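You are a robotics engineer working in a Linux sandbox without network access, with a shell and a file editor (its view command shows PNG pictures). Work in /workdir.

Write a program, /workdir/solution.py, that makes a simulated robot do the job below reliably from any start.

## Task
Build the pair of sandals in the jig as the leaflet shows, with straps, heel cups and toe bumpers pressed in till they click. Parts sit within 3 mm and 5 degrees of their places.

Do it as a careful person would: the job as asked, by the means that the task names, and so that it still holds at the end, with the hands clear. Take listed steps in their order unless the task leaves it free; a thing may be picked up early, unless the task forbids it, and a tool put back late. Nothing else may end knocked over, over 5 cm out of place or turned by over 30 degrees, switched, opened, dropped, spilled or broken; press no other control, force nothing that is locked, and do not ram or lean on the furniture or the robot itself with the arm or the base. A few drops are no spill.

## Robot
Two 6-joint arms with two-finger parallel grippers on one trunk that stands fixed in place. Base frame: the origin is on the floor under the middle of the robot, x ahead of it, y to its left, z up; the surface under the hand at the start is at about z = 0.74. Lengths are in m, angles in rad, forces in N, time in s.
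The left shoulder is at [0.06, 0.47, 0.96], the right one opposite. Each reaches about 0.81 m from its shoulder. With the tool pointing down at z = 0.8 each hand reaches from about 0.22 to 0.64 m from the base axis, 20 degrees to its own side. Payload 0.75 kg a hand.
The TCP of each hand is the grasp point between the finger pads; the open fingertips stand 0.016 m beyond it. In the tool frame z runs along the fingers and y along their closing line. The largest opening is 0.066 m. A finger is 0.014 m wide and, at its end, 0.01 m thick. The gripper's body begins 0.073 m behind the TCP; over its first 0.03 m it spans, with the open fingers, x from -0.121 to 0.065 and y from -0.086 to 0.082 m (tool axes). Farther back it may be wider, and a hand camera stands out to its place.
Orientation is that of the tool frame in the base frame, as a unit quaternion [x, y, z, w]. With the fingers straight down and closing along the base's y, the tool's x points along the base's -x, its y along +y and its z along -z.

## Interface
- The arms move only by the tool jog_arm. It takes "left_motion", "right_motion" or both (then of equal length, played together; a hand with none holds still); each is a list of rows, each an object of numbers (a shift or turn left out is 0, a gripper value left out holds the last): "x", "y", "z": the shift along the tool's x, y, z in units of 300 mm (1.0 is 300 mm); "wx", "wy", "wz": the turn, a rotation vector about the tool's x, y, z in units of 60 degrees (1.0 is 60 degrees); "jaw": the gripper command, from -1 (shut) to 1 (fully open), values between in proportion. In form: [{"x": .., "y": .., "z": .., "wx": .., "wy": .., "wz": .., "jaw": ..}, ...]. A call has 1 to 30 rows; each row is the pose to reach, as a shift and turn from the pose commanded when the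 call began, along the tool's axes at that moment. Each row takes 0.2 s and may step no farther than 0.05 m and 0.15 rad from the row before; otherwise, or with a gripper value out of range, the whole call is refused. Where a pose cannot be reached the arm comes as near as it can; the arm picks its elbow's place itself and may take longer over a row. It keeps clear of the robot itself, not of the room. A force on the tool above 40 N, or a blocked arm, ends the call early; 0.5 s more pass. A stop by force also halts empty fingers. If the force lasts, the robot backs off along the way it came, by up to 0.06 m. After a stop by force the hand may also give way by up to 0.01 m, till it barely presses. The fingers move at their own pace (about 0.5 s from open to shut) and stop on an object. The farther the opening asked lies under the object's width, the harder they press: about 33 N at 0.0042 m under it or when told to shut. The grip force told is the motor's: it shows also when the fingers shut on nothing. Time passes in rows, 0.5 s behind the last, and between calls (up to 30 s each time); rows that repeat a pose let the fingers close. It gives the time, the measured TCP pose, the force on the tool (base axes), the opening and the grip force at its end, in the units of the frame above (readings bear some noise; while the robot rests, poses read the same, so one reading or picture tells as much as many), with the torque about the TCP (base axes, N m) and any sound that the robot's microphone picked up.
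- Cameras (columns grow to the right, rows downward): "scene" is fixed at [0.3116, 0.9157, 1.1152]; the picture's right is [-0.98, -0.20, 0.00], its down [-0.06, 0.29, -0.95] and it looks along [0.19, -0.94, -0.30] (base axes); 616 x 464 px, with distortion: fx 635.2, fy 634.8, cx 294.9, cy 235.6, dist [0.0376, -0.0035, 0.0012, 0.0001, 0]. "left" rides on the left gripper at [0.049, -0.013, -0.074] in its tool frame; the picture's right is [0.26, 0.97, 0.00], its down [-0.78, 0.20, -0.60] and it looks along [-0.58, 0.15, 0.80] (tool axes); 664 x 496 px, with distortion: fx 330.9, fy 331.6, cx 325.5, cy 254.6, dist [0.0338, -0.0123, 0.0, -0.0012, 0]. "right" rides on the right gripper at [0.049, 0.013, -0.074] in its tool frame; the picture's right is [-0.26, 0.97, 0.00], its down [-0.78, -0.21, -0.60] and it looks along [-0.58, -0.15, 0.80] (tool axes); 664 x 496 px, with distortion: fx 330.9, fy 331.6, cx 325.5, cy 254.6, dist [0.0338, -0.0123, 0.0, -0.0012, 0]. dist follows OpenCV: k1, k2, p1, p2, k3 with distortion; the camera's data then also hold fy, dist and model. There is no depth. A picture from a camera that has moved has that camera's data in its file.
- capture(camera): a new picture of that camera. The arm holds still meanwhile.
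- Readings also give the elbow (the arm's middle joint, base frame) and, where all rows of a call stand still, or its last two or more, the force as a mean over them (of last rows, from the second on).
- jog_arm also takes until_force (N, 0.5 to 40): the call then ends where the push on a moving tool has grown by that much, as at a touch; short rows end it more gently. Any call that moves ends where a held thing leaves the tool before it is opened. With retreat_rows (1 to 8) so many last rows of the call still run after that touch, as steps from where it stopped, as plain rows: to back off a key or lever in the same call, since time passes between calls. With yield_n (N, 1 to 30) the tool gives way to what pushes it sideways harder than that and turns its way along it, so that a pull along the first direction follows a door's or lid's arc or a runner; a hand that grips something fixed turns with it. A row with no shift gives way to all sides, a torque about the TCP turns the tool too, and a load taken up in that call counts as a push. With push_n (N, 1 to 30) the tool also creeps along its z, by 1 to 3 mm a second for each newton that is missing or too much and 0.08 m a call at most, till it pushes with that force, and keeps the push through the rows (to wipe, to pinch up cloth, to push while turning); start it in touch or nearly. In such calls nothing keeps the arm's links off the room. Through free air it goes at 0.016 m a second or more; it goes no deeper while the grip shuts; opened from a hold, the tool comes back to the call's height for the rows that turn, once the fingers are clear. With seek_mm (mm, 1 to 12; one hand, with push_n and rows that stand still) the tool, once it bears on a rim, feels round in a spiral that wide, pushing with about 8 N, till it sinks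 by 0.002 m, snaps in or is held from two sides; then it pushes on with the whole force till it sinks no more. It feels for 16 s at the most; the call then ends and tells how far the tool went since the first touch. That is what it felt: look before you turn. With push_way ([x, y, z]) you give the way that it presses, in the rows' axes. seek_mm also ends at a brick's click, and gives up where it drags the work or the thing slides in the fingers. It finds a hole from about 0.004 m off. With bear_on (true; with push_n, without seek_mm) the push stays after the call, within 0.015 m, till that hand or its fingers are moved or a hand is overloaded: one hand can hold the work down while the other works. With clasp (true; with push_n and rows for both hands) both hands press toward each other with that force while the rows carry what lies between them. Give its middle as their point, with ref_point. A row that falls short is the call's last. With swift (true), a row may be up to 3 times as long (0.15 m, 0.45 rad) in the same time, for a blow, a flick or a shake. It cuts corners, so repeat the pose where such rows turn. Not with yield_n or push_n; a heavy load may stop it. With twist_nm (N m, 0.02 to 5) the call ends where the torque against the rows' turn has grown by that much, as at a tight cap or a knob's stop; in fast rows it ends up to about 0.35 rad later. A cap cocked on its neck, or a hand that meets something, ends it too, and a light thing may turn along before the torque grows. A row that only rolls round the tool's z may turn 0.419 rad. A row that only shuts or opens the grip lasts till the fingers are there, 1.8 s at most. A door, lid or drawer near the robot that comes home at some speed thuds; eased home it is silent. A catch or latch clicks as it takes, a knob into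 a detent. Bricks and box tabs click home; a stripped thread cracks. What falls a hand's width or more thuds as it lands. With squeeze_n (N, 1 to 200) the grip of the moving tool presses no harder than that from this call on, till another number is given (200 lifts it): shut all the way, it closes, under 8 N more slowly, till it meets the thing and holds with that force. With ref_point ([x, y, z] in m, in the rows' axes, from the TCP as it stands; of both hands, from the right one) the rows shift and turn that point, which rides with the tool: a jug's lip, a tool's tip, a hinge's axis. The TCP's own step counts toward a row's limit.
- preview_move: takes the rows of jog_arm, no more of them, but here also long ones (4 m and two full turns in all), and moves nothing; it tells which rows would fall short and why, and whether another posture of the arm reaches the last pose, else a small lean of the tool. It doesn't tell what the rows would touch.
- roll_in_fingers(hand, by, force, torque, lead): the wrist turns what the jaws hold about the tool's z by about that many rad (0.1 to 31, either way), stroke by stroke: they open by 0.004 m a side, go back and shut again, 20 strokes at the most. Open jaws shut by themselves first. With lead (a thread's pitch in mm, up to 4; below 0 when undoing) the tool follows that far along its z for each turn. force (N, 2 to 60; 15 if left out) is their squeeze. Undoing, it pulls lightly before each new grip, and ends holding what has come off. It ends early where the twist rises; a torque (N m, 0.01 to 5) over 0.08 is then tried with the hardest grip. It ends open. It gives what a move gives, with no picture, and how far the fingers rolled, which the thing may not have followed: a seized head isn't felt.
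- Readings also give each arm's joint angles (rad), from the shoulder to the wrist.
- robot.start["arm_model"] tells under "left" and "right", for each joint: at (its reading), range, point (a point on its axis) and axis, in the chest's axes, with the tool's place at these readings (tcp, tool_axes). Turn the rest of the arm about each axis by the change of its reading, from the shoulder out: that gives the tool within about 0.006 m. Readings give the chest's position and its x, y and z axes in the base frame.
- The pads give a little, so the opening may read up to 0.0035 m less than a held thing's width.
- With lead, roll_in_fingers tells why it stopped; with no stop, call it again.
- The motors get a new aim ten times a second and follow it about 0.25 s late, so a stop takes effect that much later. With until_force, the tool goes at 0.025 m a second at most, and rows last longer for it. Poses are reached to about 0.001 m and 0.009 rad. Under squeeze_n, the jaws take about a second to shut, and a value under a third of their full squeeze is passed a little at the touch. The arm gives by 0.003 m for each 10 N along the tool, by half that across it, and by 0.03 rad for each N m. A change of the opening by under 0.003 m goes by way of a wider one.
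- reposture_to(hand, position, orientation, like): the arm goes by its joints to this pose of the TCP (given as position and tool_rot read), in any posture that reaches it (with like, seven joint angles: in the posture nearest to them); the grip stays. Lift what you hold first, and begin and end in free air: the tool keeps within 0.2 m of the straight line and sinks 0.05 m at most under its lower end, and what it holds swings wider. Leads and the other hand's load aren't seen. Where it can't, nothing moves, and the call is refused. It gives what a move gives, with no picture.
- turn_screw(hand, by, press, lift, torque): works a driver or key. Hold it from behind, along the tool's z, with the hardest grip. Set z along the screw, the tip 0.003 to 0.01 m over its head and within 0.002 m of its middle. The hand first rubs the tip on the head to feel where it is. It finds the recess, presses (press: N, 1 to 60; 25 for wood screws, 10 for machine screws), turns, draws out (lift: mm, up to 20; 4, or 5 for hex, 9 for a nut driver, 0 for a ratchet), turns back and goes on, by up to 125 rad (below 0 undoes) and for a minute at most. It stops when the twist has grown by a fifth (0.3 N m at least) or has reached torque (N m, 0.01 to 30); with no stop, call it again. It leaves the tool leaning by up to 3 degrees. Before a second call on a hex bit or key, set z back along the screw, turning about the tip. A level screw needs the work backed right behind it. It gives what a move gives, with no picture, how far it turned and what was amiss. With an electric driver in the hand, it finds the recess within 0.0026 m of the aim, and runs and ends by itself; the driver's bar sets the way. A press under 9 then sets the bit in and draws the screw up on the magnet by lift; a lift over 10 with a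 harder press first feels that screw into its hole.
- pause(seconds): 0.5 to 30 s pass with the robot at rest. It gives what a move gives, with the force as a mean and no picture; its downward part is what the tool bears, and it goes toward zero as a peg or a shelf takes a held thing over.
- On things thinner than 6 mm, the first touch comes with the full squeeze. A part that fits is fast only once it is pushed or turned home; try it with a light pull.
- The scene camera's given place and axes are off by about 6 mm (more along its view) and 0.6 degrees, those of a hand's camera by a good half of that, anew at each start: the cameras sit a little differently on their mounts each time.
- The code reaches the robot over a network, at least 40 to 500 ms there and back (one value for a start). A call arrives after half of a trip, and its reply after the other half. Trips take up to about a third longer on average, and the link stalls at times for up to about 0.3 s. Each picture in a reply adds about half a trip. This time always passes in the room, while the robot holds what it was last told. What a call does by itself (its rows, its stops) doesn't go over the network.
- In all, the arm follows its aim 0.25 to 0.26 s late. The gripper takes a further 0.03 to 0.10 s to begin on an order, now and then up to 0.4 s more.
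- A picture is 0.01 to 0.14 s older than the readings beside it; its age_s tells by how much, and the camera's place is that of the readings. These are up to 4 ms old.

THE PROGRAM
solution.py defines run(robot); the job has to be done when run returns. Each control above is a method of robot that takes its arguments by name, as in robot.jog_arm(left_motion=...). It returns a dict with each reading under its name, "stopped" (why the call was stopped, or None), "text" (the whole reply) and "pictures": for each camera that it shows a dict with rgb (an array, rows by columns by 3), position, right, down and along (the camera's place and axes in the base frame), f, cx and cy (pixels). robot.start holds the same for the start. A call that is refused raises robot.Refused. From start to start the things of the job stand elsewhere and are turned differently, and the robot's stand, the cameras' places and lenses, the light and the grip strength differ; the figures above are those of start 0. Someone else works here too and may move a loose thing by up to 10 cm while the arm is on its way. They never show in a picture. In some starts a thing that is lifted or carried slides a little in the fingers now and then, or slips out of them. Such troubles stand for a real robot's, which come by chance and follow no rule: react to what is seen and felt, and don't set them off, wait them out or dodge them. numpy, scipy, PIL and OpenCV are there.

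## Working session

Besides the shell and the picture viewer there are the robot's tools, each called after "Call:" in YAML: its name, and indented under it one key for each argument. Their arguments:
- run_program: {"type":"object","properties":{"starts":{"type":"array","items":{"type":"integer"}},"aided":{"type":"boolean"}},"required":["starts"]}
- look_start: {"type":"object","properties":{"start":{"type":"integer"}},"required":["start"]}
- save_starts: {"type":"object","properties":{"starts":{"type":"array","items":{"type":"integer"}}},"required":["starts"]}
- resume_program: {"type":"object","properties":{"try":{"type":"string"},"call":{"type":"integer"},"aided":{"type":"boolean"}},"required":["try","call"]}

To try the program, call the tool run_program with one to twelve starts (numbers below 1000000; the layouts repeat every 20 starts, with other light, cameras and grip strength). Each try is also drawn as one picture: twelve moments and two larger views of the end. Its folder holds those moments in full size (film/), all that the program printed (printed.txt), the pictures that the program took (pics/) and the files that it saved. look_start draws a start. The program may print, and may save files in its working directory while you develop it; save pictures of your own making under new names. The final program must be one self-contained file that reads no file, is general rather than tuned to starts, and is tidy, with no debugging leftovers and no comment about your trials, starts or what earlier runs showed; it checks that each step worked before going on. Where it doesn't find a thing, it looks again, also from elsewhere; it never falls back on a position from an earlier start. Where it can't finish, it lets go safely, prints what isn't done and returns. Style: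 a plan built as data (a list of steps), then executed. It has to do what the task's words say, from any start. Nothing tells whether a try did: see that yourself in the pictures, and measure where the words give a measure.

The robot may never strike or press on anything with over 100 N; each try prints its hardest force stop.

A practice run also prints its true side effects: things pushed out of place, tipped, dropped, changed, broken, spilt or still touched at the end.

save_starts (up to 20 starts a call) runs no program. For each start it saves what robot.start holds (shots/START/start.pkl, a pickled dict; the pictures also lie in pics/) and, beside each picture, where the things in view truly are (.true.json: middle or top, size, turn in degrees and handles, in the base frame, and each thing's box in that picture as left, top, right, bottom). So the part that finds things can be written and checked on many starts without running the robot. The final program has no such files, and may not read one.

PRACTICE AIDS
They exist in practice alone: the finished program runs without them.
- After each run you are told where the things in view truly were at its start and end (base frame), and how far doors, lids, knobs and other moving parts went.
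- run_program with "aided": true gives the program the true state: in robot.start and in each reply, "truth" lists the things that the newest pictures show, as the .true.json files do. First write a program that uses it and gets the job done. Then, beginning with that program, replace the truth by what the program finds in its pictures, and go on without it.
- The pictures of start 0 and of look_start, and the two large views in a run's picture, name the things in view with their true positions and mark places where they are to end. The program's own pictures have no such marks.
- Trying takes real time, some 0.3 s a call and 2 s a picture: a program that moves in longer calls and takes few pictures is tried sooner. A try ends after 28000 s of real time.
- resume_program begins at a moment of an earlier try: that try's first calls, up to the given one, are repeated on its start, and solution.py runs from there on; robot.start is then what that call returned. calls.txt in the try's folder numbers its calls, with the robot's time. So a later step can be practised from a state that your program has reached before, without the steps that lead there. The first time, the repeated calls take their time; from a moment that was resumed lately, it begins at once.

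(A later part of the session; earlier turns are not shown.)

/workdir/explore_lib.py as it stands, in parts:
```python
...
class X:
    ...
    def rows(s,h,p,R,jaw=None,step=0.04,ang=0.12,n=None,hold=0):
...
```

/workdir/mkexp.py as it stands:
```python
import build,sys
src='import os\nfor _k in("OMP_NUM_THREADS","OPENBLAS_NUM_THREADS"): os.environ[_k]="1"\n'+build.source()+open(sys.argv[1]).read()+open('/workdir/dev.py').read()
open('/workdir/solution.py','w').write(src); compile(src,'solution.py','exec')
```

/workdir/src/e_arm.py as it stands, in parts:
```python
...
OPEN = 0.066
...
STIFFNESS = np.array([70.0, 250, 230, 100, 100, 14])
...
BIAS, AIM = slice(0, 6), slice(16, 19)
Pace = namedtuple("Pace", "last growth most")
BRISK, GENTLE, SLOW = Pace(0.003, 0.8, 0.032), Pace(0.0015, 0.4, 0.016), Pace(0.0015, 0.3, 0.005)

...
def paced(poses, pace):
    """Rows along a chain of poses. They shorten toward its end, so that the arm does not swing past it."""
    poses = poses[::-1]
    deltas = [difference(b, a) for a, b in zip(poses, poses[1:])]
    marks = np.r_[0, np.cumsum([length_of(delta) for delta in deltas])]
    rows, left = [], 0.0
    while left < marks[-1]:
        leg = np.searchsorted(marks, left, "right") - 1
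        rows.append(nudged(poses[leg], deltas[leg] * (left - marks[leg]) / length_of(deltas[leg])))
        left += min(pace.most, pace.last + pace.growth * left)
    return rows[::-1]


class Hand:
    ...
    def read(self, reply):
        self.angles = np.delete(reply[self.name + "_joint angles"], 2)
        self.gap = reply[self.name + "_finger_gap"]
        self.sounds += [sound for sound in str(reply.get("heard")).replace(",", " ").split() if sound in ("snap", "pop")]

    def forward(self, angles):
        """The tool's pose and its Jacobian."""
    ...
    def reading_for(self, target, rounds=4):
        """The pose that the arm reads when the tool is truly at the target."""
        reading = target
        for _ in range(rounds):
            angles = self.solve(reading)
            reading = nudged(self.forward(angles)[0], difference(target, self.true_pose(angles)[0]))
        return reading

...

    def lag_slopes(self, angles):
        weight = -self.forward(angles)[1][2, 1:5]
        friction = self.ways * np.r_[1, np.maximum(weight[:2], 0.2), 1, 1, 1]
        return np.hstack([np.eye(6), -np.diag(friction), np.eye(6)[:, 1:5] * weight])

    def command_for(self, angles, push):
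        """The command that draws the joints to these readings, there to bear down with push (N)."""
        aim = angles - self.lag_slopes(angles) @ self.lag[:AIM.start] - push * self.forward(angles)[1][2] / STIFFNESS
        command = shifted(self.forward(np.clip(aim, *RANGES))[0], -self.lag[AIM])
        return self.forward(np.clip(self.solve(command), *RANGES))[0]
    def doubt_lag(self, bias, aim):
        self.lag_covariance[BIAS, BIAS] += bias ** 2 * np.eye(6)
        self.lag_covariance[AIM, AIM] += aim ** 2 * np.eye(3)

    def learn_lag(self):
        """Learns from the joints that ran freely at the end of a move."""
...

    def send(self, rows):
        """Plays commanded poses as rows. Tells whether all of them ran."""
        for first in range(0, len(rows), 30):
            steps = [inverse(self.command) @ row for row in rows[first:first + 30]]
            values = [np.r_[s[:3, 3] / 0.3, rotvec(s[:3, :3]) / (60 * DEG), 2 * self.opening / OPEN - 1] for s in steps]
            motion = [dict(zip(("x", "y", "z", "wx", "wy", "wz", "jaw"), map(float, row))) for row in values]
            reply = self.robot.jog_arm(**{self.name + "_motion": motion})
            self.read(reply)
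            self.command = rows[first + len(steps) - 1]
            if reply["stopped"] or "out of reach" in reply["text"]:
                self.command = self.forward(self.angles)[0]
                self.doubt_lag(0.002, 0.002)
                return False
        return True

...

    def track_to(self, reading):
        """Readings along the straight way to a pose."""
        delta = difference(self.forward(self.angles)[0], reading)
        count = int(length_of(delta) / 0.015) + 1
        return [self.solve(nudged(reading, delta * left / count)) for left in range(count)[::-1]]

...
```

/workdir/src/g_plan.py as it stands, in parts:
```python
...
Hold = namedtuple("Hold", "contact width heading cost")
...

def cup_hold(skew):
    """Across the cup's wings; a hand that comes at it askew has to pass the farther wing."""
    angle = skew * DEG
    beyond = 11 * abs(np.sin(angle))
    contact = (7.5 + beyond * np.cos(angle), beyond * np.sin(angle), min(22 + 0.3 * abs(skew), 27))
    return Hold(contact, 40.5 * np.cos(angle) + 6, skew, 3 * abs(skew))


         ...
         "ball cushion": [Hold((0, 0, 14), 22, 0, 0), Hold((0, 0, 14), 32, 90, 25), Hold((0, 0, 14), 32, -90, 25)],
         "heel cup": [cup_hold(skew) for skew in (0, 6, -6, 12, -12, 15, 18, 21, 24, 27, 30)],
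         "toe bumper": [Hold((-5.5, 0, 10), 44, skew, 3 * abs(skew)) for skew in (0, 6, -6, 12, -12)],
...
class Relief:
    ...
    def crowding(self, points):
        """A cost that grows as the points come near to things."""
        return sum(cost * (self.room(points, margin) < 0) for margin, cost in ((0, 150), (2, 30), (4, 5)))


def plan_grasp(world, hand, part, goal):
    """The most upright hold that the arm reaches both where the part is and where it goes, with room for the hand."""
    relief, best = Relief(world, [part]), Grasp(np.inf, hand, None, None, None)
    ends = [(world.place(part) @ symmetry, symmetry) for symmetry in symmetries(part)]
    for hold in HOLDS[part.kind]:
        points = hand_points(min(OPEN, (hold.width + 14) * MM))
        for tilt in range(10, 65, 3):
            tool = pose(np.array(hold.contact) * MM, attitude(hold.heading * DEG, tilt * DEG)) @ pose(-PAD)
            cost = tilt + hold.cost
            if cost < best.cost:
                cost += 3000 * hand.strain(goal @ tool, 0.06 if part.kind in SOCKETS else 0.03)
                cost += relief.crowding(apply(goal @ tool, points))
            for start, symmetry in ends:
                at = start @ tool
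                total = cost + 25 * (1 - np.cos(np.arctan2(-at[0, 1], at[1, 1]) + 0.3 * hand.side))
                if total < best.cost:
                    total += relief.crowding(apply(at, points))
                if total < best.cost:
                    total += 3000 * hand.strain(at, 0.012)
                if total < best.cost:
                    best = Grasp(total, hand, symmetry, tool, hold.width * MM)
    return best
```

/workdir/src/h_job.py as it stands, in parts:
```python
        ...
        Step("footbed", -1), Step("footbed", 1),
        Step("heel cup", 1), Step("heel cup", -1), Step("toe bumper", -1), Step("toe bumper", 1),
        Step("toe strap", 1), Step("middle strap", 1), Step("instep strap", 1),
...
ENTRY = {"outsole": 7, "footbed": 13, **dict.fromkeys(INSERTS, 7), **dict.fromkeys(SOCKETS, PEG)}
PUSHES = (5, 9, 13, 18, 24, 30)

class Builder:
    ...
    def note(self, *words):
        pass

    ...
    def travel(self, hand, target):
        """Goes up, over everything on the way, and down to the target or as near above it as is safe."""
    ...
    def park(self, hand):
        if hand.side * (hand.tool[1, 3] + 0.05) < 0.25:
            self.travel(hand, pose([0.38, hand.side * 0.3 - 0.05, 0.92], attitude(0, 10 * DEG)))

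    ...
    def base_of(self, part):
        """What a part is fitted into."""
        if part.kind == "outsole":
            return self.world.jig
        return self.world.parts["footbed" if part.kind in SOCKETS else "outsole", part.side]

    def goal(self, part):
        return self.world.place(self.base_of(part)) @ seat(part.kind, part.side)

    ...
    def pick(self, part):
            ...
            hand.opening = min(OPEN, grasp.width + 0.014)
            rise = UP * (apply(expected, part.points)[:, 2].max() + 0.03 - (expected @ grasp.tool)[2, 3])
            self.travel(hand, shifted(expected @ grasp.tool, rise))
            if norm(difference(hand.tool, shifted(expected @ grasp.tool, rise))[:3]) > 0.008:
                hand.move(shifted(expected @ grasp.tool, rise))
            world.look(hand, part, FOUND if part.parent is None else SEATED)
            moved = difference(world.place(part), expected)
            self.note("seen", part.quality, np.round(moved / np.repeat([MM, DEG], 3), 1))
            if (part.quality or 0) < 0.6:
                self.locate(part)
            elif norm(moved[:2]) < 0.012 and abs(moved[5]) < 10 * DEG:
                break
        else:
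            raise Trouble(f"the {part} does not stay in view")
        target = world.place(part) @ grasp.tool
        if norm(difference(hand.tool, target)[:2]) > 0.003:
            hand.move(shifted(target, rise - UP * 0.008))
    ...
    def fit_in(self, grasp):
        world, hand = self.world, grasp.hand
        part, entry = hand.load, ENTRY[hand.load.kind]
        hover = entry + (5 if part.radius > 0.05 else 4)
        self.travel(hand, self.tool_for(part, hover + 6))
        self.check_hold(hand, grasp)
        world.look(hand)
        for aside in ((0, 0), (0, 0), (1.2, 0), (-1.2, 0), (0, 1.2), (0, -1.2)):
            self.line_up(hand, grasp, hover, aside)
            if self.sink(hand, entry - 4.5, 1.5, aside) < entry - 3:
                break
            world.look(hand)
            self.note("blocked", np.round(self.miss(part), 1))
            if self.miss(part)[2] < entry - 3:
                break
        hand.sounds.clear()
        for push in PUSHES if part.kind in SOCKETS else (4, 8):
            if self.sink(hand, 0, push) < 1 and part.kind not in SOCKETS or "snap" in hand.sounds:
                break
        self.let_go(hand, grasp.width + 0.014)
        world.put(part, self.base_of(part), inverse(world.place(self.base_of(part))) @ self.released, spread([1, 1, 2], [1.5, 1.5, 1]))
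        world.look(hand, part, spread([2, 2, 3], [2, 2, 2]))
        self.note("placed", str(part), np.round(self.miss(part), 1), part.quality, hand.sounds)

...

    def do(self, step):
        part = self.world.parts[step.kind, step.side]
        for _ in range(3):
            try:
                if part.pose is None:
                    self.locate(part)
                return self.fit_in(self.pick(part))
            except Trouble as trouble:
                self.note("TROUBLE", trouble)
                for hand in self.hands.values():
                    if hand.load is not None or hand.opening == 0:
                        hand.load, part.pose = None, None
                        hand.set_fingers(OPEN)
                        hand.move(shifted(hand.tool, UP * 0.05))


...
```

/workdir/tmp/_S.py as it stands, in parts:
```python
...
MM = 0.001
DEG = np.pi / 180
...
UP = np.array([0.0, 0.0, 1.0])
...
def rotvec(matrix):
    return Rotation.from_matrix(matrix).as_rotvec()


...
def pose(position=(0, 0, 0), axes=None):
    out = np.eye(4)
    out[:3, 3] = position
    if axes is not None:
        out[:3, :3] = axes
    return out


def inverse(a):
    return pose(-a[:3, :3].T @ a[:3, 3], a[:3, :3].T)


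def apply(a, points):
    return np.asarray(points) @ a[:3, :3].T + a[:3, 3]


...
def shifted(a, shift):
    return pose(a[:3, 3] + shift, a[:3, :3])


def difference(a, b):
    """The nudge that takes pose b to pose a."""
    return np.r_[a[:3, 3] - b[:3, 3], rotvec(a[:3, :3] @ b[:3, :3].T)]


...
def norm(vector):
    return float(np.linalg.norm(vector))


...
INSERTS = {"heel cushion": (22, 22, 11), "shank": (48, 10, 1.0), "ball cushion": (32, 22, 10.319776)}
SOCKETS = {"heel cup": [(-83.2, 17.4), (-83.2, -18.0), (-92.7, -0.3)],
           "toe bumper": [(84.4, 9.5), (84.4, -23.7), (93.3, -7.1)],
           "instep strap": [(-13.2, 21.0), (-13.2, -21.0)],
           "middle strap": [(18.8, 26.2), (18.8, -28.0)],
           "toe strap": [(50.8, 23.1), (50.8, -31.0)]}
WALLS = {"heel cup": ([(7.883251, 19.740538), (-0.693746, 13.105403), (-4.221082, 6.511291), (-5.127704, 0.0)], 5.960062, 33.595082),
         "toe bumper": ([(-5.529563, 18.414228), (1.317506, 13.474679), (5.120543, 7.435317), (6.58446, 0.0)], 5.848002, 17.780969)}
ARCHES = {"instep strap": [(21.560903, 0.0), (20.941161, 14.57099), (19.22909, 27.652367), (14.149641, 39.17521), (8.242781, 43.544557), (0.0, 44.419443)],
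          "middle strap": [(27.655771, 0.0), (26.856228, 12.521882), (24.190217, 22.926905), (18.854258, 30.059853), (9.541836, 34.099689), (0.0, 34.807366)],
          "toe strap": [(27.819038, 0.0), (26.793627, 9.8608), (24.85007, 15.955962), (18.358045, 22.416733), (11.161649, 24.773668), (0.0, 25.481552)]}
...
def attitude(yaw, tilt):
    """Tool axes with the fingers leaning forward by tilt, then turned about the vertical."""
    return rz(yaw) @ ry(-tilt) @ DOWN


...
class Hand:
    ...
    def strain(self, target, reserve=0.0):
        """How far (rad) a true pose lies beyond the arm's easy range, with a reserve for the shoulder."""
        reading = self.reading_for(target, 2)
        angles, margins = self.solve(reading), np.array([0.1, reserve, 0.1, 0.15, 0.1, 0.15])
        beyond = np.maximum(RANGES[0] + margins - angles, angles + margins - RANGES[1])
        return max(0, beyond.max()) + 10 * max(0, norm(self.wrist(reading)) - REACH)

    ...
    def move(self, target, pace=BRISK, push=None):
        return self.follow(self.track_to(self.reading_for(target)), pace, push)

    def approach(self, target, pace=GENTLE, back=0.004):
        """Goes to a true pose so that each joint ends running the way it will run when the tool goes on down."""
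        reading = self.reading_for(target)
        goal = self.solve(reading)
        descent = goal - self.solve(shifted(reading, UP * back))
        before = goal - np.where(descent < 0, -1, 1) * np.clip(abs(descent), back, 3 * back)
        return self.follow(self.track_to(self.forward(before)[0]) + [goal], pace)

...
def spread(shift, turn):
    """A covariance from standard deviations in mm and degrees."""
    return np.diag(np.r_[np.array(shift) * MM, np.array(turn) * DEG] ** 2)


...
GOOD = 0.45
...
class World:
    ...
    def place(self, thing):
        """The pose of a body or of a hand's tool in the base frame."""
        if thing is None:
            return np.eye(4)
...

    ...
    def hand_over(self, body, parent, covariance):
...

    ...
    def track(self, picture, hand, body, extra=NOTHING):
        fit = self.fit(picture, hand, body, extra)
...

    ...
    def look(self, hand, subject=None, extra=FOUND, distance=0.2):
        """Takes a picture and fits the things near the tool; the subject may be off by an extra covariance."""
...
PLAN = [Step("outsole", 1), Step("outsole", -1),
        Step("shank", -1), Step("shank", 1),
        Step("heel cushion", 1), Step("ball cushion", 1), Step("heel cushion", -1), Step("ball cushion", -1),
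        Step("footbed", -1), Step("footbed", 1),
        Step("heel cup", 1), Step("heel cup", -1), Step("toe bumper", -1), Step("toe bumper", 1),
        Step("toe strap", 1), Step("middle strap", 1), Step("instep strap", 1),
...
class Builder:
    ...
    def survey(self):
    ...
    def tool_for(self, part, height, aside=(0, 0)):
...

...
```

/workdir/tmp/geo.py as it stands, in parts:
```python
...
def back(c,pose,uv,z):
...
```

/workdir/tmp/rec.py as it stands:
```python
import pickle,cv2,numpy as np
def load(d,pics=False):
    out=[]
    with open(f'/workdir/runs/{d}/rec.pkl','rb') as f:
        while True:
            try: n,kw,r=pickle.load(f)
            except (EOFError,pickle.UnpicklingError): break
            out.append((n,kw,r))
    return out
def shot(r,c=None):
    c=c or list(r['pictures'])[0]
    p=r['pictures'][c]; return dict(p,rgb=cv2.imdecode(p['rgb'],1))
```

View /workdir/tmp/m1.png

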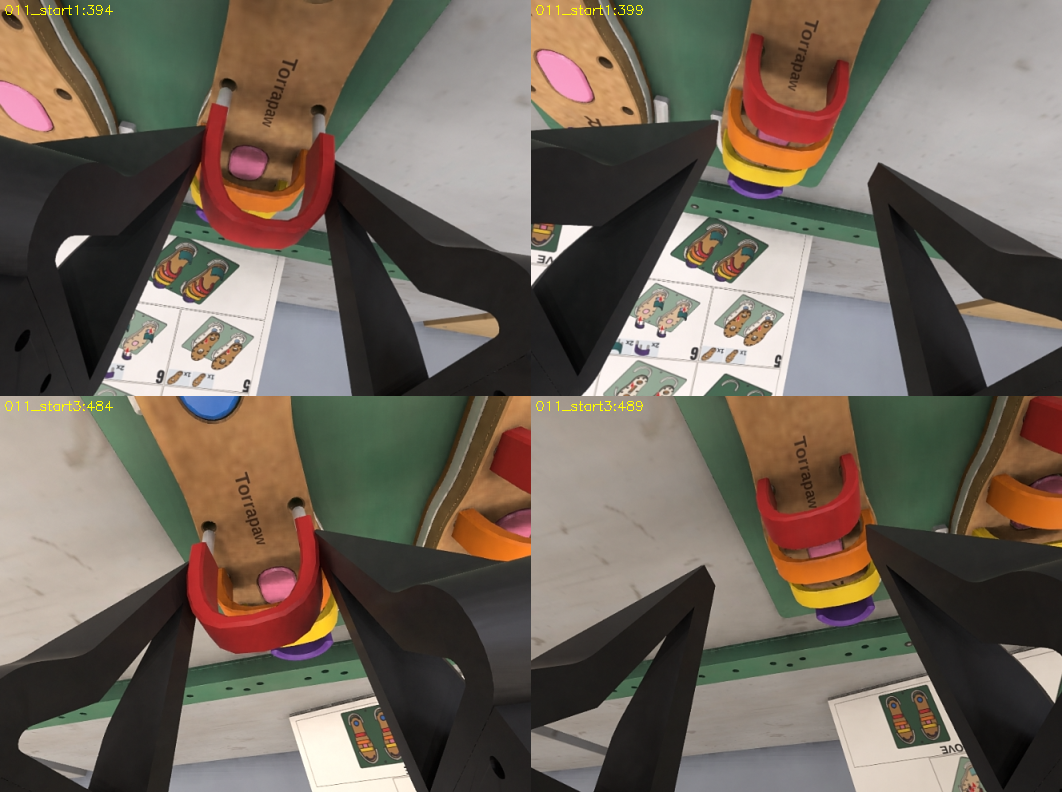

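```bash
cd /workdir && python - <<'E'
import re
p='src/e_arm.py'; s=open(p).read()
old=s[s.index("    def send(self, rows):"):s.index("    def track_to(self, reading):")]
new='''    def send(self, rows, openings=()):
        """Plays commanded poses as rows, the first of them with openings of their own. Tells whether all ran."""
        openings = [*openings, *[self.opening] * len(rows)]
        for first in range(0, len(rows), 30):
            motion = []
            for row, opening in zip(rows[first:first + 30], openings[first:]):
                step = inverse(self.command) @ row
                values = np.r_[step[:3, 3] / 0.3, rotvec(step[:3, :3]) / (60 * DEG), 2 * opening / OPEN - 1]
                motion.append(dict(zip(("x", "y", "z", "wx", "wy", "wz", "jaw"), map(float, values))))
            reply = self.robot.jog_arm(**{self.name + "_motion": motion})
            self.read(reply)
            self.command = rows[first + len(motion) - 1]
            if reply["stopped"] or "out of reach" in reply["text"]:
                self.command = self.forward(self.angles)[0]
                self.doubt_lag(0.002, 0.002)
                return False
        return True

    def commands_along(self, track, push=0.0):
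        """The commands that take the joints through a list of readings, taking up the slack where one turns back."""
        commands, before = [], self.angles
        for angles in track:
            turning = (angles - before) * self.ways < -0.0005
            self.ways = np.where(turning, -self.ways, self.ways)
            if turning.any():
                commands.append(self.command_for(before))
            onward = np.maximum((angles - before) * self.ways, 0)
            self.run, before = np.where(turning, 0, self.run) + onward, before + onward * self.ways
            commands.append(self.command_for(angles, push * (angles is track[-1])))
        self.doubt_lag(0.0002 + 0.002 * abs(track[-1] - self.angles).max(), 0.0002)
        return commands

    def follow(self, track, pace, push=None):
        """Takes the joints through a list of readings. With a push (N), the tool may end in touch."""
        done = self.send(paced([self.command, *self.commands_along(track, push or 0.0)], pace))
        if done and push is None:
            self.learn_lag()
        else:
            self.run = np.zeros(6)
        return done

    def release(self, opening, rise):
        """Eases off, opens the fingers and rises, all in one go, so that the hand neither jumps nor lingers."""
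        eased = self.command_for(self.angles, friction=0.0)
        easing = paced([self.command, eased], SLOW) + [eased]
        away = self.commands_along(self.track_to(self.reading_for(shifted(self.tool, UP * rise))))
        before, self.opening = self.opening, min(opening, OPEN)
        self.send(easing + [eased] * 2 + paced([eased, *away], RISING), [before] * len(easing))
        self.run = np.zeros(6)

'''
s=s.replace(old,new)
s=s.replace('''    def lag_slopes(self, angles):
        weight = -self.forward(angles)[1][2, 1:5]
        friction = self.ways * np.r_[1, np.maximum(weight[:2], 0.2), 1, 1, 1]
        return np.hstack([np.eye(6), -np.diag(friction), np.eye(6)[:, 1:5] * weight])

    def command_for(self, angles, push):
        """The command that draws the joints to these readings, there to bear down with push (N)."""
        aim = angles - self.lag_slopes(angles) @ self.lag[:AIM.start] - push * self.forward(angles)[1][2] / STIFFNESS
''','''    def lag_slopes(self, angles, friction=1.0):
        weight = -self.forward(angles)[1][2, 1:5]
        drag = friction * self.ways * np.r_[1, np.maximum(weight[:2], 0.2), 1, 1, 1]
        return np.hstack([np.eye(6), -np.diag(drag), np.eye(6)[:, 1:5] * weight])

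    def command_for(self, angles, push=0.0, friction=1.0):
        """The command that draws the joints to these readings, there to bear down with push (N)."""
        lag = self.lag_slopes(angles, friction) @ self.lag[:AIM.start]
        aim = angles - lag - push * self.forward(angles)[1][2] / STIFFNESS
''')
s=s.replace("BRISK, GENTLE, SLOW = Pace(0.003, 0.8, 0.032), Pace(0.0015, 0.4, 0.016), Pace(0.0015, 0.3, 0.005)",
 "BRISK, GENTLE = Pace(0.003, 0.8, 0.032), Pace(0.0015, 0.4, 0.016)\nSLOW, RISING = Pace(0.0015, 0.3, 0.005), Pace(0.004, 0.5, 0.006)")
s=s.replace("    while left < marks[-1]:","    while left < marks[-1]:")
open(p,'w').write(s)

p='src/g_plan.py'; s=open(p).read()
old=s[s.index("def cup_hold(skew):"):s.index("HOLDS = ")]
s=s.replace(old,'')
s=s.replace('''[cup_hold(skew) for skew in (0, 6, -6, 12, -12, 15, 18, 21, 24, 27, 30)],''',
 '''[Hold((7.5 + 0.19 * abs(skew), 0, 22), 46, skew, 3 * abs(skew)) for skew in (0, 6, -6, 12, -12)]
         + [Hold((14, side * 5.2, 24), 38, side * 38, 60) for side in (1, -1)],''')
s=s.replace("cost += relief.crowding(apply(goal @ tool, points))","cost += relief.crowding(apply(goal @ tool, points) + UP * 0.002)")
open(p,'w').write(s)
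E
cat tmp/t6.py; cat build.py
```

```text
import sys,time; sys.path[:0]=['/workdir/tmp','/workdir']
import rec,build,numpy as np
S=build.load(); R=rec.load('009_start1')
class Rb: start=R[0][2]
B=S.Builder(Rb); W=B.world; B.note=lambda *a: print(*a)
W.put(W.jig,None,S.pose([.465,-.05,.74]),S.SEATED); W.put(W.rack,None,S.pose([.64,-.05,.74]),S.SEATED)
for (k,s),p in W.parts.items():
    if k in S.SOCKETS: W.put(p,W.rack,S.rack_place(k,s),S.SEATED)
for k,s,x,y,a in (('outsole',1,.487,.14,-4),('footbed',1,.445,.25,-10),('heel cushion',1,.517,.38,0),('ball cushion',1,.579,.366,7),('shank',1,.464,.372,-29),('outsole',-1,.482,-.233,-4),('footbed',-1,.48,-.358,10),('heel cushion',-1,.343,-.425,0),('ball cushion',-1,.455,-.483,70),('shank',-1,.467,-.441,80)):
    W.put(W.parts[k,s],None,S.pose([x,y,.74],S.rz(a*S.DEG)),S.SEATED)
for h in B.hands.values(): h.trim[1]=float(sys.argv[1]) if len(sys.argv)>1 else 0
for st in S.PLAN:
    p=W.parts[st]; t=time.time(); g=B.choose_grasp(p)
    h=g.hand; a=W.place(p)@g.tool; b=B.goal(p)@g.tool; rl=S.Relief(W,[p]); pts=S.hand_points(min(.066,g.width+.014))
    print('    ',round(time.time()-t,2),np.round(h.solve(h.reading_for(a)),2),np.round(h.solve(h.reading_for(b)),2),[round(rl.room(S.apply(x,pts),m)*1e3,1) for x in (a,b) for m in (0,5)])
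    W.put(p,B.base_of(p),S.seat(*st),S.SEATED)
import glob,sys,types
sys.path.insert(0,'/workdir')
import params
def source(upto='z',P=None,nd=2):
    return params.fill(''.join(open(f).read() for f in sorted(glob.glob('/workdir/src/*.py')) if f.split('/')[-1][0]<=upto),P or params.P,nd)
def load(upto='z',P=None):
    m=types.ModuleType('S'); src=source(upto,P,6); open('/workdir/tmp/_S.py','w').write(src); exec(compile(src,'/workdir/tmp/_S.py','exec'),m.__dict__); return m
```

```bash
cd /workdir && export OMP_NUM_THREADS=1 && python - <<'E'
p='src/h_job.py'; s=open(p).read()
old=s[s.index("        self.let_go(hand, grasp.width + 0.014)"):s.index("    def do(self, step):")]
new='''        self.let_go(hand, OPEN if part.kind in SOCKETS else grasp.width + 0.014)
        world.look(hand, part, spread([2, 2, 3], [2, 2, 2]))
        self.note("placed", str(part), np.round(self.miss(part), 1), part.quality, hand.sounds)

    def let_go(self, hand, opening):
        world, part = self.world, hand.load
        top = apply(world.place(part), part.points)[:, 2].max()
        world.hand_over(part, self.base_of(part), spread([1, 1, 2], [1.5, 1.5, 1]))
        hand.load = None
        hand.release(opening, top + 0.028 - hand.tool[2, 3])

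    def press(self, part):
        """Presses a pegged part home with the tips of the shut fingers. Tells whether it clicked."""
        world, hand = self.world, self.hands[part.side]
        self.park(self.hands[-hand.side])
        spot = pose([WALLS[part.kind][0][-1][0] * MM if part.kind in WALLS else 0, 0, part.box[1, 2]])
        tools = [spot @ pose(axes=attitude(0, tilt * DEG)) @ pose(-TIP) for tilt in range(10, 60, 3)]
        tool = min(tools, key=lambda tool: hand.strain(self.goal(part) @ tool, 0.06))
        hand.opening = 0
        self.travel(hand, shifted(self.goal(part) @ tool, UP * 0.02))
        world.look(hand)
        for _ in range(4):
            hand.approach(shifted(world.place(part) @ tool, UP * 0.007))
            miss = difference(hand.tool, world.place(part) @ tool)[:3]
            self.note("press", str(part), part.quality, np.round(self.miss(part), 1), np.round(miss / MM, 1))
            if norm(miss[:2]) < 1.5 * MM:
                break
        hand.sounds.clear()
        for push in (5, 10, 16):
            hand.move(self.goal(part) @ tool, SLOW, push)
            self.note("  pushed", push, np.round(difference(hand.tool, self.goal(part) @ tool)[:3] / MM, 1), hand.sounds)
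            if hand.sounds:
                break
        hand.release(0, 0.025)
        world.look(hand, part, spread([1, 1, 2], [1, 1, 1]))
        self.note("  after", np.round(self.miss(part), 1), hand.sounds)
        return hand.sounds[-1:] == ["snap"]

'''
s=s.replace(old,new)
s=s.replace("PUSHES = (5","TIP = np.array([7.0, 0, 16]) * MM\nPUSHES = (5")
s=s.replace("if (part.quality or 0) < 0.6:","if (part.quality or 0) < GOOD:")
open(p,'w').write(s)
E
cd tmp; python t6.py 0.0 | cut -c1-150 | grep -A1 -E "cup|shank|bumper"; python t6.py -0.03 | cut -c1-150 | grep -A1 -E "cup";  python t6.py 0.03 | cut -c1-150 | grep -A1 -E "cup"
```

```text
grasp right shank right 24 tilt 10 skew 0
     0.41 [-0.01  0.53  1.89  0.27  0.7  -1.61] [ 0.79  0.77  1.37 -0.16  0.88  0.88] [7.0, 7.0, 0.0, 0.0]
grasp left shank left 11 tilt 10 skew 0
     0.04 [ 0.21  0.5   1.97  0.1   0.51 -0.38] [ 0.91  1.06  0.79 -0.15  1.19  0.96] [7.0, 7.0, 0.0, 0.0]
--
grasp left heel cup right 117 tilt 55 skew 38
     2.11 [ 0.67  1.2   0.71 -0.02  0.27  0.03] [ 1.1   0.7   1.76 -2.13  0.42  2.43] [5.3, 1.9, 16.8, 15.8]
grasp right heel cup right 38 tilt 37 skew 0
     0.17 [ 0.69  1.2   0.57 -0.5   0.91  0.9 ] [ 1.06  0.55  1.85 -1.02  0.66  1.87] [15.2, 15.2, 32.1, 15.2]
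grasp right toe bumper right 17 tilt 16 skew 0
     0.05 [ 0.52  1.17  0.55 -0.15  1.18  0.56] [ 0.7   0.96  0.94 -0.21  1.03  0.79] [4.5, 4.4, 11.9, 4.5]
grasp left toe bumper left 41 tilt 40 skew 0
     0.14 [ 0.73  1.19  0.64 -0.61  0.85  1.03] [ 0.92  1.13  0.74 -0.7   0.93  1.25] [3.1, 3.1, 8.3, 3.1]
grasp left heel cup right 152 tilt 58 skew 38
     2.62 [ 0.67  1.22  0.78 -0.04  0.16  0.04] [ 1.1   0.75  1.78 -2.25  0.48  2.55] [1.2, -0.3, 16.8, 15.8]
grasp right heel cup right 41 tilt 40 skew 0
     0.21 [ 0.69  1.19  0.67 -0.59  0.83  0.99] [ 1.08  0.59  1.87 -1.12  0.68  1.98] [15.1, 15.1, 32.0, 15.1]
grasp left heel cup right 114 tilt 52 skew 38
     2.18 [ 0.67  1.2   0.63 -0.01  0.38  0.02] [ 1.09  0.66  1.73 -1.97  0.36  2.26] [7.8, 4.0, 16.8, 15.8]
grasp right heel cup right 38 tilt 37 skew 0
     0.15 [ 0.69  1.17  0.57 -0.5   0.91  0.9 ] [ 1.06  0.52  1.85 -1.02  0.66  1.87] [15.2, 15.2, 32.1, 15.2]
```

```bash
cd /workdir && export OMP_NUM_THREADS=1 && sed -i 's/Step("heel cup", 1), Step("heel cup", -1)/Step("heel cup", -1), Step("heel cup", 1)/' src/h_job.py && cd tmp && python t6.py 0.0 | cut -c1-150 | grep -A1 -E "cup"; python t6.py -0.03 | cut -c1-150 | grep -A1 -E "cup"; grep -h "grasp left heel cup" -A12 ../runs/011_start[01]/log.txt | cut -c1-140
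```

```text
grasp right heel cup right 38 tilt 37 skew 0
     0.17 [ 0.69  1.2   0.57 -0.5   0.91  0.9 ] [ 1.06  0.55  1.85 -1.02  0.66  1.87] [15.2, 15.2, 32.1, 15.2]
grasp left heel cup right 117 tilt 55 skew 38
     2.23 [ 0.67  1.2   0.71 -0.02  0.27  0.03] [ 1.1   0.7   1.76 -2.13  0.42  2.43] [16.8, 16.8, 12.9, 12.9]
grasp right heel cup right 41 tilt 40 skew 0
     0.2 [ 0.69  1.19  0.67 -0.59  0.83  0.99] [ 1.08  0.59  1.87 -1.12  0.68  1.98] [15.1, 15.1, 32.0, 15.1]
grasp left heel cup right 147 tilt 58 skew 38
     2.29 [ 0.67  1.22  0.78 -0.04  0.16  0.04] [ 1.1   0.75  1.78 -2.25  0.48  2.55] [16.8, 16.8, 8.3, 8.3]
[255] grasp left heel cup right 115 tilt 61 skew 18
[258] seen 0.96 [-0. -0. -0. -0. -0.  0.]
[260] reach [1.2 1.3 2.1] [ 0.4 -0.1  0. ]
[261] reach [0.6 0.9 4.5] [ 0.  -0.3 -0.1]
[262] reach [-2.  -0.  -2.3] [-0.   0.3  0.1]
[263] gap 0.0437 0.0445
[264] held 0.87 [-1.6 -1.6 -5.5 -0.4  0.5  0.3]
[269]   try [ 0.5 -0.1 20.1 -0.2 -0.1 -0.2]
[270] hover [ 0.6  0.2 20.6 -0.1 -0.2 -0.3] 0.83 6
[271] sink 13.03 1.5 [-0.9 -1.5 10.  -0.2  0.  -0. ] []
   !! [272] None snap  [1.2, -1.1, -1.1] [-4.2, -6.8, 10.0]
[272] sink 0 5 [-0.   0.5  0.9 -0.1 -0.2  0. ] ['snap']
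[273] opened ['snap']
--
[261] grasp left heel cup right 121 tilt 58 skew 21
[264] seen 0.89 [-0.3 -0.2  0.   0.  -0.   0.1]
[265] reach [-0.1  1.5  1.8] [ 0.4 -0.   0.3]
[266] reach [0.6 1.1 2.4] [ 0.4  0.  -0. ]
[267] reach [-2.  -2.2 -6.2] [-0.3  0.7 -0.2]
[267] far off
[268] gap 0.043 0.0438
[269] held 0.92 [-2.1 -1.8 -6.4 -0.6  0.4 -0. ]
[274]   try [-0.1 -0.2 19.9 -0.3 -0.1 -0.3]
[275] hover [ 0.3 -0.2 20.4 -0.4 -0.3 -0.4] 0.84 6
[276] sink 13.03 1.5 [ 0.1 -2.4 10.  -0.3  0.  -0.2] []
   !! [277] None snap  [2.9, -1.1, -0.4] [-4.0, -7.0, 11.1]
[277] sink 0 5 [ 0.4 -0.7  1.4 -0.1 -0.4 -0.1] ['snap']
```

```bash
cd /workdir && cat > tmp/exp4.py <<'E'


_let_go = Builder.let_go
def _popping(self, hand, opening):
    if hand.load.kind in SOCKETS and hand.load.side == 1:
        for k in range(1, 6):
            hand.move(self.tool_for(hand.load, 1.0 + k), SLOW)
            self.note("pull", k, np.round(self.miss(hand.load), 1), hand.sounds, self.world.robot.last[hand.name + "_contact_force"])
            if "pop" in hand.sounds: break
    _let_go(self, hand, opening)
Builder.let_go = _popping


def run(robot):
    b = Builder(robot)
    b.survey()
    for step in PLAN:
        if step.kind in INSERTS or step.kind in ARCHES and step.side < 0 or step == ("toe bumper", -1): continue
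        b.do(step)
        if step.kind in SOCKETS:
            b.note("RESULT", b.press(b.world.parts[step]))
    hand = b.hands[1]
    rnd = np.random.default_rng(1)
    target = pose([0.50, 0.02, 0.86], attitude(0, 22 * DEG))
    b.travel(hand, target)
    for pace, back in ((Pace(0.003, 1.5, 0.03), 0.004), (Pace(0.0015, 0.4, 0.016), 0.004), (Pace(0.0015, 0.4, 0.016), 0.008), (Pace(0.001, 0.2, 0.008), 0.004), (Pace(0.002, 0.1, 0.004), 0.004)):
        errs = []
        for k in range(12):
            t = shifted(target, rnd.normal(size=3) * MM)
            hand.approach(t, pace, back)
            errs.append(difference(hand.tool, t)[:3] / MM)
        b.note(tuple(pace), back, "mean", np.round(np.mean(errs, 0), 1), "sd", np.round(np.std(errs, 0), 1), np.round(np.array(errs)[:, 2]))
E
python mkexp.py tmp/exp4.py
```

```text
(no output)
```

Call:
run_program:
  starts: [2,3]
  aided: true

```text
start 2: the program ran to its end; ended at 220 s after 117 calls; force stops 4, the hardest at 40 N; side effects: none; picture: runs/013_start2/film.png
truly, at the start (base frame, m): left outsole middle [0.439, 0.132, 0.746], turned -3.0 degrees; left footbed middle [0.439, 0.242, 0.746], turned 9.0 degrees; heel cushion middle [0.36, 0.371, 0.75], turned 4.0 degrees; ball cushion middle [0.477, 0.375, 0.75], turned -14.0 degrees; shank middle [0.573, 0.323, 0.747], turned 23.0 degrees; right outsole middle [0.46, -0.241, 0.746], turned -2.0 degrees; right footbed middle [0.455, -0.344, 0.746], turned -2.0 degrees; heel cushion middle [0.427, -0.468, 0.75], turned -11.0 degrees; ball cushion middle [0.479, -0.49, 0.75], turned 9.0 degrees; shank middle [0.562, -0.458, 0.747], turned -6.0 degrees; heel cup middle [0.64, -0.007, 0.77], turned 0.0 degrees; toe bumper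 middle [0.64, 0.076, 0.762], turned 0.0 degrees; instep strap middle [0.64, 0.159, 0.777], turned 0.0 degrees; middle strap middle [0.64, 0.242, 0.772], turned 0.0 degrees; toe strap middle [0.64, 0.325, 0.768], turned 0.0 degrees; heel cup middle [0.64, -0.093, 0.77], turned 0.0 degrees
truly, at the end (base frame, m): left outsole middle [0.465, 0.01, 0.751], turned 0.0 degrees; left footbed middle [0.465, 0.009, 0.763], turned 0.0 degrees; heel cushion middle [0.36, 0.371, 0.75], turned 4.0 degrees; ball cushion middle [0.477, 0.375, 0.75], turned -14.0 degrees; shank middle [0.573, 0.323, 0.747], turned 23.0 degrees; right outsole middle [0.465, -0.109, 0.751], turned 0.0 degrees; right footbed middle [0.464, -0.111, 0.763], turned 0.0 degrees; ball cushion middle [0.479, -0.49, 0.75], turned 9.0 degrees; shank middle [0.562, -0.458, 0.747], turned -6.0 degrees; heel cup middle [0.64, -0.007, 0.77], turned 0.0 degrees; toe bumper middle [0.64, 0.076, 0.762], turned 0.0 degrees; instep strap middle [0.64, 0.159, 0.777], turned 0.0 degrees; middle strap middle [0.64, 0.242, 0.772], turned 0.0 degrees; toe strap middle [0.64, 0.325, 0.768], turned 0.0 degrees; heel cup middle [0.64, -0.093, 0.77], turned 0.0 degrees; toe bumper middle [0.64, -0.176, 0.762], turned 0.0 degrees
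CRASH if isinstance(thing, Hand) else self.place(thing.parent) @ thing.pose
                                                      ~~~~~~~~~~~~~~~~~~~~~~~~~^~~~~~~~~~~~
ValueError: matmul: Input operand 1 does not have enough dimensions (has 0, gufunc core with signature (n?,k),(k,m?)->(n?,m?) requires 1)

calls 117 pics 37 real 208 cpu 41

start 3: the program ran to its end; ended at 258 s after 140 calls; force stops 2, the hardest at 40 N; side effects: none; picture: runs/013_start3/film.png
truly, at the start (base frame, m): left outsole middle [0.492, 0.15, 0.746], turned -1.0 degrees; left footbed middle [0.443, 0.256, 0.746], turned 0.0 degrees; heel cushion middle [0.406, 0.362, 0.75], turned 16.0 degrees; ball cushion middle [0.451, 0.355, 0.75], turned 1.0 degrees; shank middle [0.5, 0.391, 0.747], turned 6.0 degrees; right outsole middle [0.437, -0.227, 0.746], turned 0.0 degrees; right footbed middle [0.434, -0.37, 0.746], turned -3.0 degrees; heel cushion middle [0.37, -0.441, 0.75], turned -4.0 degrees; ball cushion middle [0.415, -0.487, 0.75], turned 11.0 degrees; shank middle [0.529, -0.485, 0.747], turned -4.0 degrees; heel cup middle [0.64, -0.007, 0.77], turned 0.0 degrees; toe bumper middle [0.64, 0.076, 0.762], turned 0.0 degrees; instep strap middle [0.64, 0.159, 0.777], turned 0.0 degrees; middle strap middle [0.64, 0.242, 0.772], turned 0.0 degrees; toe strap middle [0.64, 0.325, 0.768], turned 0.0 degrees; heel cup middle [0.64, -0.093, 0.77], turned 0.0 degrees
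truly, at the end (base frame, m): left outsole middle [0.465, 0.01, 0.751], turned 0.0 degrees; left footbed middle [0.463, 0.01, 0.763], turned 0.0 degrees; ball cushion middle [0.451, 0.355, 0.75], turned 1.0 degrees; shank middle [0.5, 0.391, 0.747], turned 6.0 degrees; right outsole middle [0.465, -0.11, 0.751], turned 0.0 degrees; right footbed middle [0.465, -0.109, 0.763], turned 0.0 degrees; heel cushion middle [0.37, -0.441, 0.75], turned -4.0 degrees; ball cushion middle [0.415, -0.487, 0.75], turned 11.0 degrees; shank middle [0.529, -0.485, 0.747], turned -4.0 degrees; heel cup middle [0.64, -0.007, 0.77], turned 1.0 degrees; toe bumper middle [0.64, 0.076, 0.762], turned 0.0 degrees; instep strap middle [0.64, 0.159, 0.777], turned 0.0 degrees; middle strap middle [0.64, 0.242, 0.772], turned 0.0 degrees; toe strap middle [0.64, 0.325, 0.768], turned 0.0 degrees; heel cup middle [0.379, -0.111, 0.777], turned 0.0 degrees; toe bumper middle [0.64, -0.176, 0.762], turned 0.0 degrees
CRASH if isinstance(thing, Hand) else self.place(thing.parent) @ thing.pose
                                                      ~~~~~~~~~~~~~~~~~~~~~~~~~^~~~~~~~~~~~
ValueError: matmul: Input operand 1 does not have enough dimensions (has 0, gufunc core with signature (n?,k),(k,m?)->(n?,m?) requires 1)

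calls 140 pics 43 real 259 cpu 39
```

```bash
cd /workdir && for s in 2 3; do echo "--- $s"; grep -v "^  File\|^    " runs/013_start$s/log.txt | cut -c1-150 | sed -n '3,200p' | tail -75; done
```

```text
--- 2
[14] == STEP outsole 1
[14] grasp left outsole left 11 tilt 10 skew 0
[16] seen 0.95 [-0.5  0.1  0.  -0.  -0.   0. ]
[18] reach [ 0.7 -1.5  1.9] [-0.4 -0.4  0.1]
[19] reach [ 1.   0.4 -0.5] [-0.  0. -0.]
[20] gap 0.054 0.054
[21] held 0.94 [ 1.   0.1 -0.4 -0.1  0.1  0.1]
[25]   try [-1.1 -0.4  9.5  0.1  0.   0.1]
[26]   try [ 0.1  0.1 12.2  0.  -0.   0. ]
[27] hover [-0.2  0.4 12.3  0.  -0.   0. ] 0.94 5
[28] sink 2.5 1.5 [ 0.3 -0.8  3.2  0.1 -0.2  0.1] []
[29] sink 0 4 [-0.4  0.3 -0.4 -0.   0.1  0.1] []
[31] placed left outsole [-0.2  0.3 -0.5 -0.  -0.1  0.1] 0.9 []
[31] == STEP outsole -1
[31] grasp right outsole right 11 tilt 10 skew 0
[34] seen 0.95 [-0.7 -0.   0.  -0.  -0.   0.1]
[36] reach [ 0.4 -0.4 -0.1] [-0.  -0.  -0.2]
[37] gap 0.0537 0.054
[38] held 0.92 [-0.3  0.  -0.5  0.1 -0.2 -0.1]
[42]   try [-0.5  1.4 12.1  0.1 -0.1 -0.1]
[43]   try [-0.1 -2.3 10.7 -0.2  0.   0. ]
[44]   try [ 1.1 -0.6 13.1  0.1 -0.1 -0.1]
[45]   try [ 1.  -0.4 11.7  0.   0.1 -0.2]
[46]   try [ 0.3 -0.7 10.  -0.1  0.1 -0.1]
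[47] hover [ 0.1 -0.5  9.9 -0.   0.1 -0.1] 0.9 5
[48] sink 2.5 1.5 [-1.3 -1.2  2.6 -0.1 -0.  -0.1] []
[49] sink 0 4 [-0.1 -0.4 -1.1 -0.1  0.2  0. ] []
[51] placed right outsole [ 0.2  0.3 -0.6 -0.  -0.1 -0.1] 0.91 []
[51] == STEP footbed -1
[51] grasp right footbed right 11 tilt 10 skew 0
[53] seen 0.96 [-0.2  0.1  0.   0.  -0.  -0. ]
[55] reach [ 1.8 -0.6  1.6] [-0.2 -0.4 -0.2]
[56] reach [ 2.7 -2.7  1. ] [-0.2 -0.4 -0.1]
[57] reach [-0.4 -1.9 -0.3] [0.  0.5 0.2]
[58] gap 0.0535 0.054
[59] held 0.92 [-1.3  0.1 -0.6 -0.1  0.5 -0.1]
[63]   try [-0.2 -1.3 17.3 -0.1 -0.  -0.2]
[64]   try [ 0.4  0.2 17.5  0.3 -0.2 -0.2]
[65] hover [ 0.1 -0.3 17.1  0.3 -0.1 -0.2] 0.9 6
[66] sink 8.5 1.5 [-0.3 -0.7  6.1 -0.4 -0.   0.1] []
[67] sink 0 4 [-1.6 -2.2 -0.6 -0.3  0.2 -0.2] []
[69] placed right footbed [-0.7 -1.3 -0.1  0.  -0.  -0.3] 0.94 []
[69] == STEP footbed 1
[69] grasp left footbed left 12 tilt 10 skew 0
[72] seen 0.95 [ 0.1  0.1  0.  -0.  -0.   0. ]
[74] reach [-0.7 -1.4  0.2] [-0.2  0.  -0. ]
[75] reach [-0.9  0.1 -1. ] [ 0.2 -0.  -0.1]
[76] gap 0.0532 0.054
[77] held 0.93 [-1.  -0.1 -1.1  0.2  0.1  0.3]
[81]   try [-2.1 -0.7 15.7  0.3  0.  -0.3]
[82]   try [ 1.   2.5 17.2  0.2  0.2  0. ]
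[83]   try [-0.2  0.3 14.   0.1  0.   0. ]
[84] hover [-0.5  0.5 13.4  0.2  0.1  0. ] 0.92 5
[85] sink 8.5 1.5 [-1.1  1.2  6.2  0.1  0.1  0.1] []
[86] sink 0 4 [ 0.1  0.5 -1.5 -0.  -0.2  0.1] []
[88] placed left footbed [ 0.1 -0.8 -0.1  0.  -0.   0. ] 0.96 []
[88] == STEP heel cup -1
[88] grasp right heel cup right 35 tilt 31 skew 0
[92] seen 0.96 [ 0.6  0.5 -0.  -0.  -0.   0.1]
   !! [93] stopped in row 3 (right hand): the force on the tool passed its limit at 40 N (the readings are from after the stop); the commanded pose is
   !! [94] stopped in row 8 (right hand): the force on the tool passed its limit at 40 N (the readings are from after the stop); the commanded pose is
[94] reach [14.7  9.9 95.3] [ 5.1 -7.2 -0. ]
   !! [95] stopped in row 9 (right hand): the force on the tool passed its limit at 40 N (the readings are from after the stop); the commanded pose is
[95] reach [ 18.7  12.7 135.4] [ 7.5 -9.8  0.1]
   !! [96] stopped in row 10 (right hand): the force on the tool passed its limit at 40 N (the readings are from after the stop); the commanded pose i
[96] reach [ 20.1  12.8 124.8] [ 7.4 -9.9 -0.3]
[96] far off
[97] gap 0.0001 0.046
[97] TROUBLE the fingers did not close on the right heel cup
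[107] TROUBLE the right heel cup is nowhere to be seen
[115] TROUBLE the right heel cup is nowhere to be seen
Traceback (most recent call last):
ValueError: matmul: Input operand 1 does not have enough dimensions (has 0, gufunc core with signature (n?,k),(k,m?)->(n?,m?) requires 1)
--- 3
[32] reach [-0.7 -0.1 -1.5] [ 0.1 -0.1  0.2]
[33] reach [-1.6  1.1 -0.3] [ 0.1  0.  -0.4]
[34] gap 0.0535 0.054
[35] held 0.92 [-1.8  0.1 -0.5  0.1  0.2 -0.4]
[39]   try [ 0.4  0.2 12.4  0.1 -0.  -0.1]
[40] hover [ 0.3  0.4 12.6  0.2 -0.  -0. ] 0.91 5
[41] sink 2.5 1.5 [-1.3 -0.7  0.5 -0.2  0.1 -0. ] []
[42] sink 0 4 [ 0.  -0.3 -1.   0.1  0.1 -0. ] []
[44] placed right outsole [-0.  -0.2 -0.5  0.  -0.1 -0.1] 0.91 []
[44] == STEP footbed -1
[44] grasp right footbed right 11 tilt 10 skew 0
[46] seen 0.96 [ 0.6 -0.6 -0.   0.   0.  -0.1]
[47] reach [ 0.3 -0.6  0.7] [ 0.1 -0.3  0. ]
[48] gap 0.0539 0.054
[49] held 0.91 [-0.3  0.  -0.1  0.  -0.1 -0.3]
[53]   try [ 0.3 -1.1 17.5 -0.1 -0.1 -0.2]
[54]   try [ 0.   0.1 16.9  0.1  0.3 -0.1]
[55] hover [ 0.3  0.5 17.2  0.1  0.2 -0. ] 0.89 6
[56] sink 8.5 1.5 [-2.  -1.   6.3  0.2  0.4 -0.1] []
[57] sink 0 4 [-1.9 -0.4 -0.5 -0.1  0.2 -0.1] []
[59] placed right footbed [-0.8  0.4 -0.3 -0.  -0.1  0.2] 0.95 []
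[59] == STEP footbed 1
[59] grasp left footbed left 11 tilt 10 skew 0
[62] seen 0.96 [-0.  -0.4 -0.  -0.   0.   0.1]
[63] reach [0.8 0.1 0.5] [-0.  -0.  -0.3]
[64] gap 0.0544 0.054
[65] held 0.92 [ 1.1  0.1  0.5 -0.  -0.3 -0.5]
[69]   try [-1.1  1.8 14.1  0.3  0.4  0.2]
[70]   try [ 0.3  0.8 17.8  0.3  0.2  0.2]
[71]   try [-0.4  0.9 14.8  0.1  0.3  0.2]
[72]   try [ 1.2 -0.5 20.4 -0.3 -0.4  0.3]
[73]   try [ 0.5 -0.8 18.7 -0.2 -0.1 -0. ]
[74] hover [ 0.5 -1.2 19.2 -0.2 -0.1 -0.1] 0.89 5
[75]   try [ 1.3 -0.1 18.6  0.  -0.4 -0.2]
[76]   try [-0.2 -0.5 17.1 -0.1 -0.  -0.1]
[77] hover [-0.7 -0.3 15.8 -0.1  0.2 -0.1] 0.89 5
[78] sink 8.5 1.5 [-0.9  0.   8.   0.2  0.  -0.2] []
[79] sink 0 4 [-1.2 -0.7 -0.4  0.   0.1 -0.2] []
[81] placed left footbed [-1.1 -0.1 -0.  -0.   0.  -0.1] 0.94 []
[81] == STEP heel cup -1
[81] grasp right heel cup right 41 tilt 40 skew 0
[84] seen 0.94 [-0.2 -0.3  0.  -0.   0.  -0.2]
[86] reach [2.5 1.9 3. ] [ 0.5 -0.5 -0.1]
[87] reach [-0.2  0.3  1.2] [ 0.2 -0.   0.1]
[88] gap 0.0458 0.046
[89] held 0.86 [-0.1  0.2  2.4  0.4 -0.2 -0.1]
[93]   try [-0.4 -1.4 20.8  0.   0.1 -0.3]
[94]   try [-0.4 -1.9 21.1 -0.1  0.1 -0.3]
[95]   try [-0.2  1.6 21.9  0.3 -0.   0.1]
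[96]   try [-0.2  0.6 21.9  0.2 -0.  -0.1]
[97] hover [ 0.1  0.7 21.6  0.1 -0.2  0.1] 0.94 4
[98] sink 13.03 1.5 [-0.6 -0.8 11.5  0.  -0.2 -0.1] []
   !! [99] None snap  [1.1, -0.8, -0.9] [-4.5, -2.5, 10.0]
[99] sink 0 5 [ 1.3 -0.6  1.  -0.1 -0.3 -0.3] ['snap']
[101] placed right heel cup [ 0.  -0.2  1.3  0.1  0.2 -0.1] 0.93 ['snap']
[104] press right heel cup 0.87 [-0.  -0.1  1.3  0.1  0.2 -0. ] [-0.7  0.4  7. ]
[105]   pushed 5 [-0.9 -1.5  0.7] []
[106]   pushed 10 [-0.6 -0.9  1.2] []
[107]   pushed 16 [-0.4 -0.8  0.6] []
[109]   after [-0.  -0.   1.3  0.1  0.1 -0. ] []
[109] RESULT False
[109] == STEP heel cup 1
[109] grasp left heel cup right 120 tilt 58 skew 38
[112] seen 0.93 [-0.4 -0.1  0.1  0.  -0.   0.1]
[113] reach [ 1.5 -0.3  0.7] [ 0.4 -0.3 -0.1]
[114] reach [-0.2 -0.9 -0.7] [-0.3  0.2 -0.2]
[115] gap 0.0373 0.038
[116] held 0.81 [-1.2 -0.3 -0.1 -0.3  0.2  0.1]
   !! [118] stopped in row 4 (right hand): the force on the tool passed its limit at 40 N (the readings are from after the stop); the commanded pose i
   !! [119] stopped in row 4 (right hand): the force on the tool passed its limit at 40 N (the readings are from after the stop); the commanded pose i
[119] TROUBLE the left heel cup slipped from the fingers
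[130] TROUBLE the left heel cup is nowhere to be seen
[138] TROUBLE the left heel cup is nowhere to be seen
Traceback (most recent call last):
ValueError: matmul: Input operand 1 does not have enough dimensions (has 0, gufunc core with signature (n?,k),(k,m?)->(n?,m?) requires 1)
```

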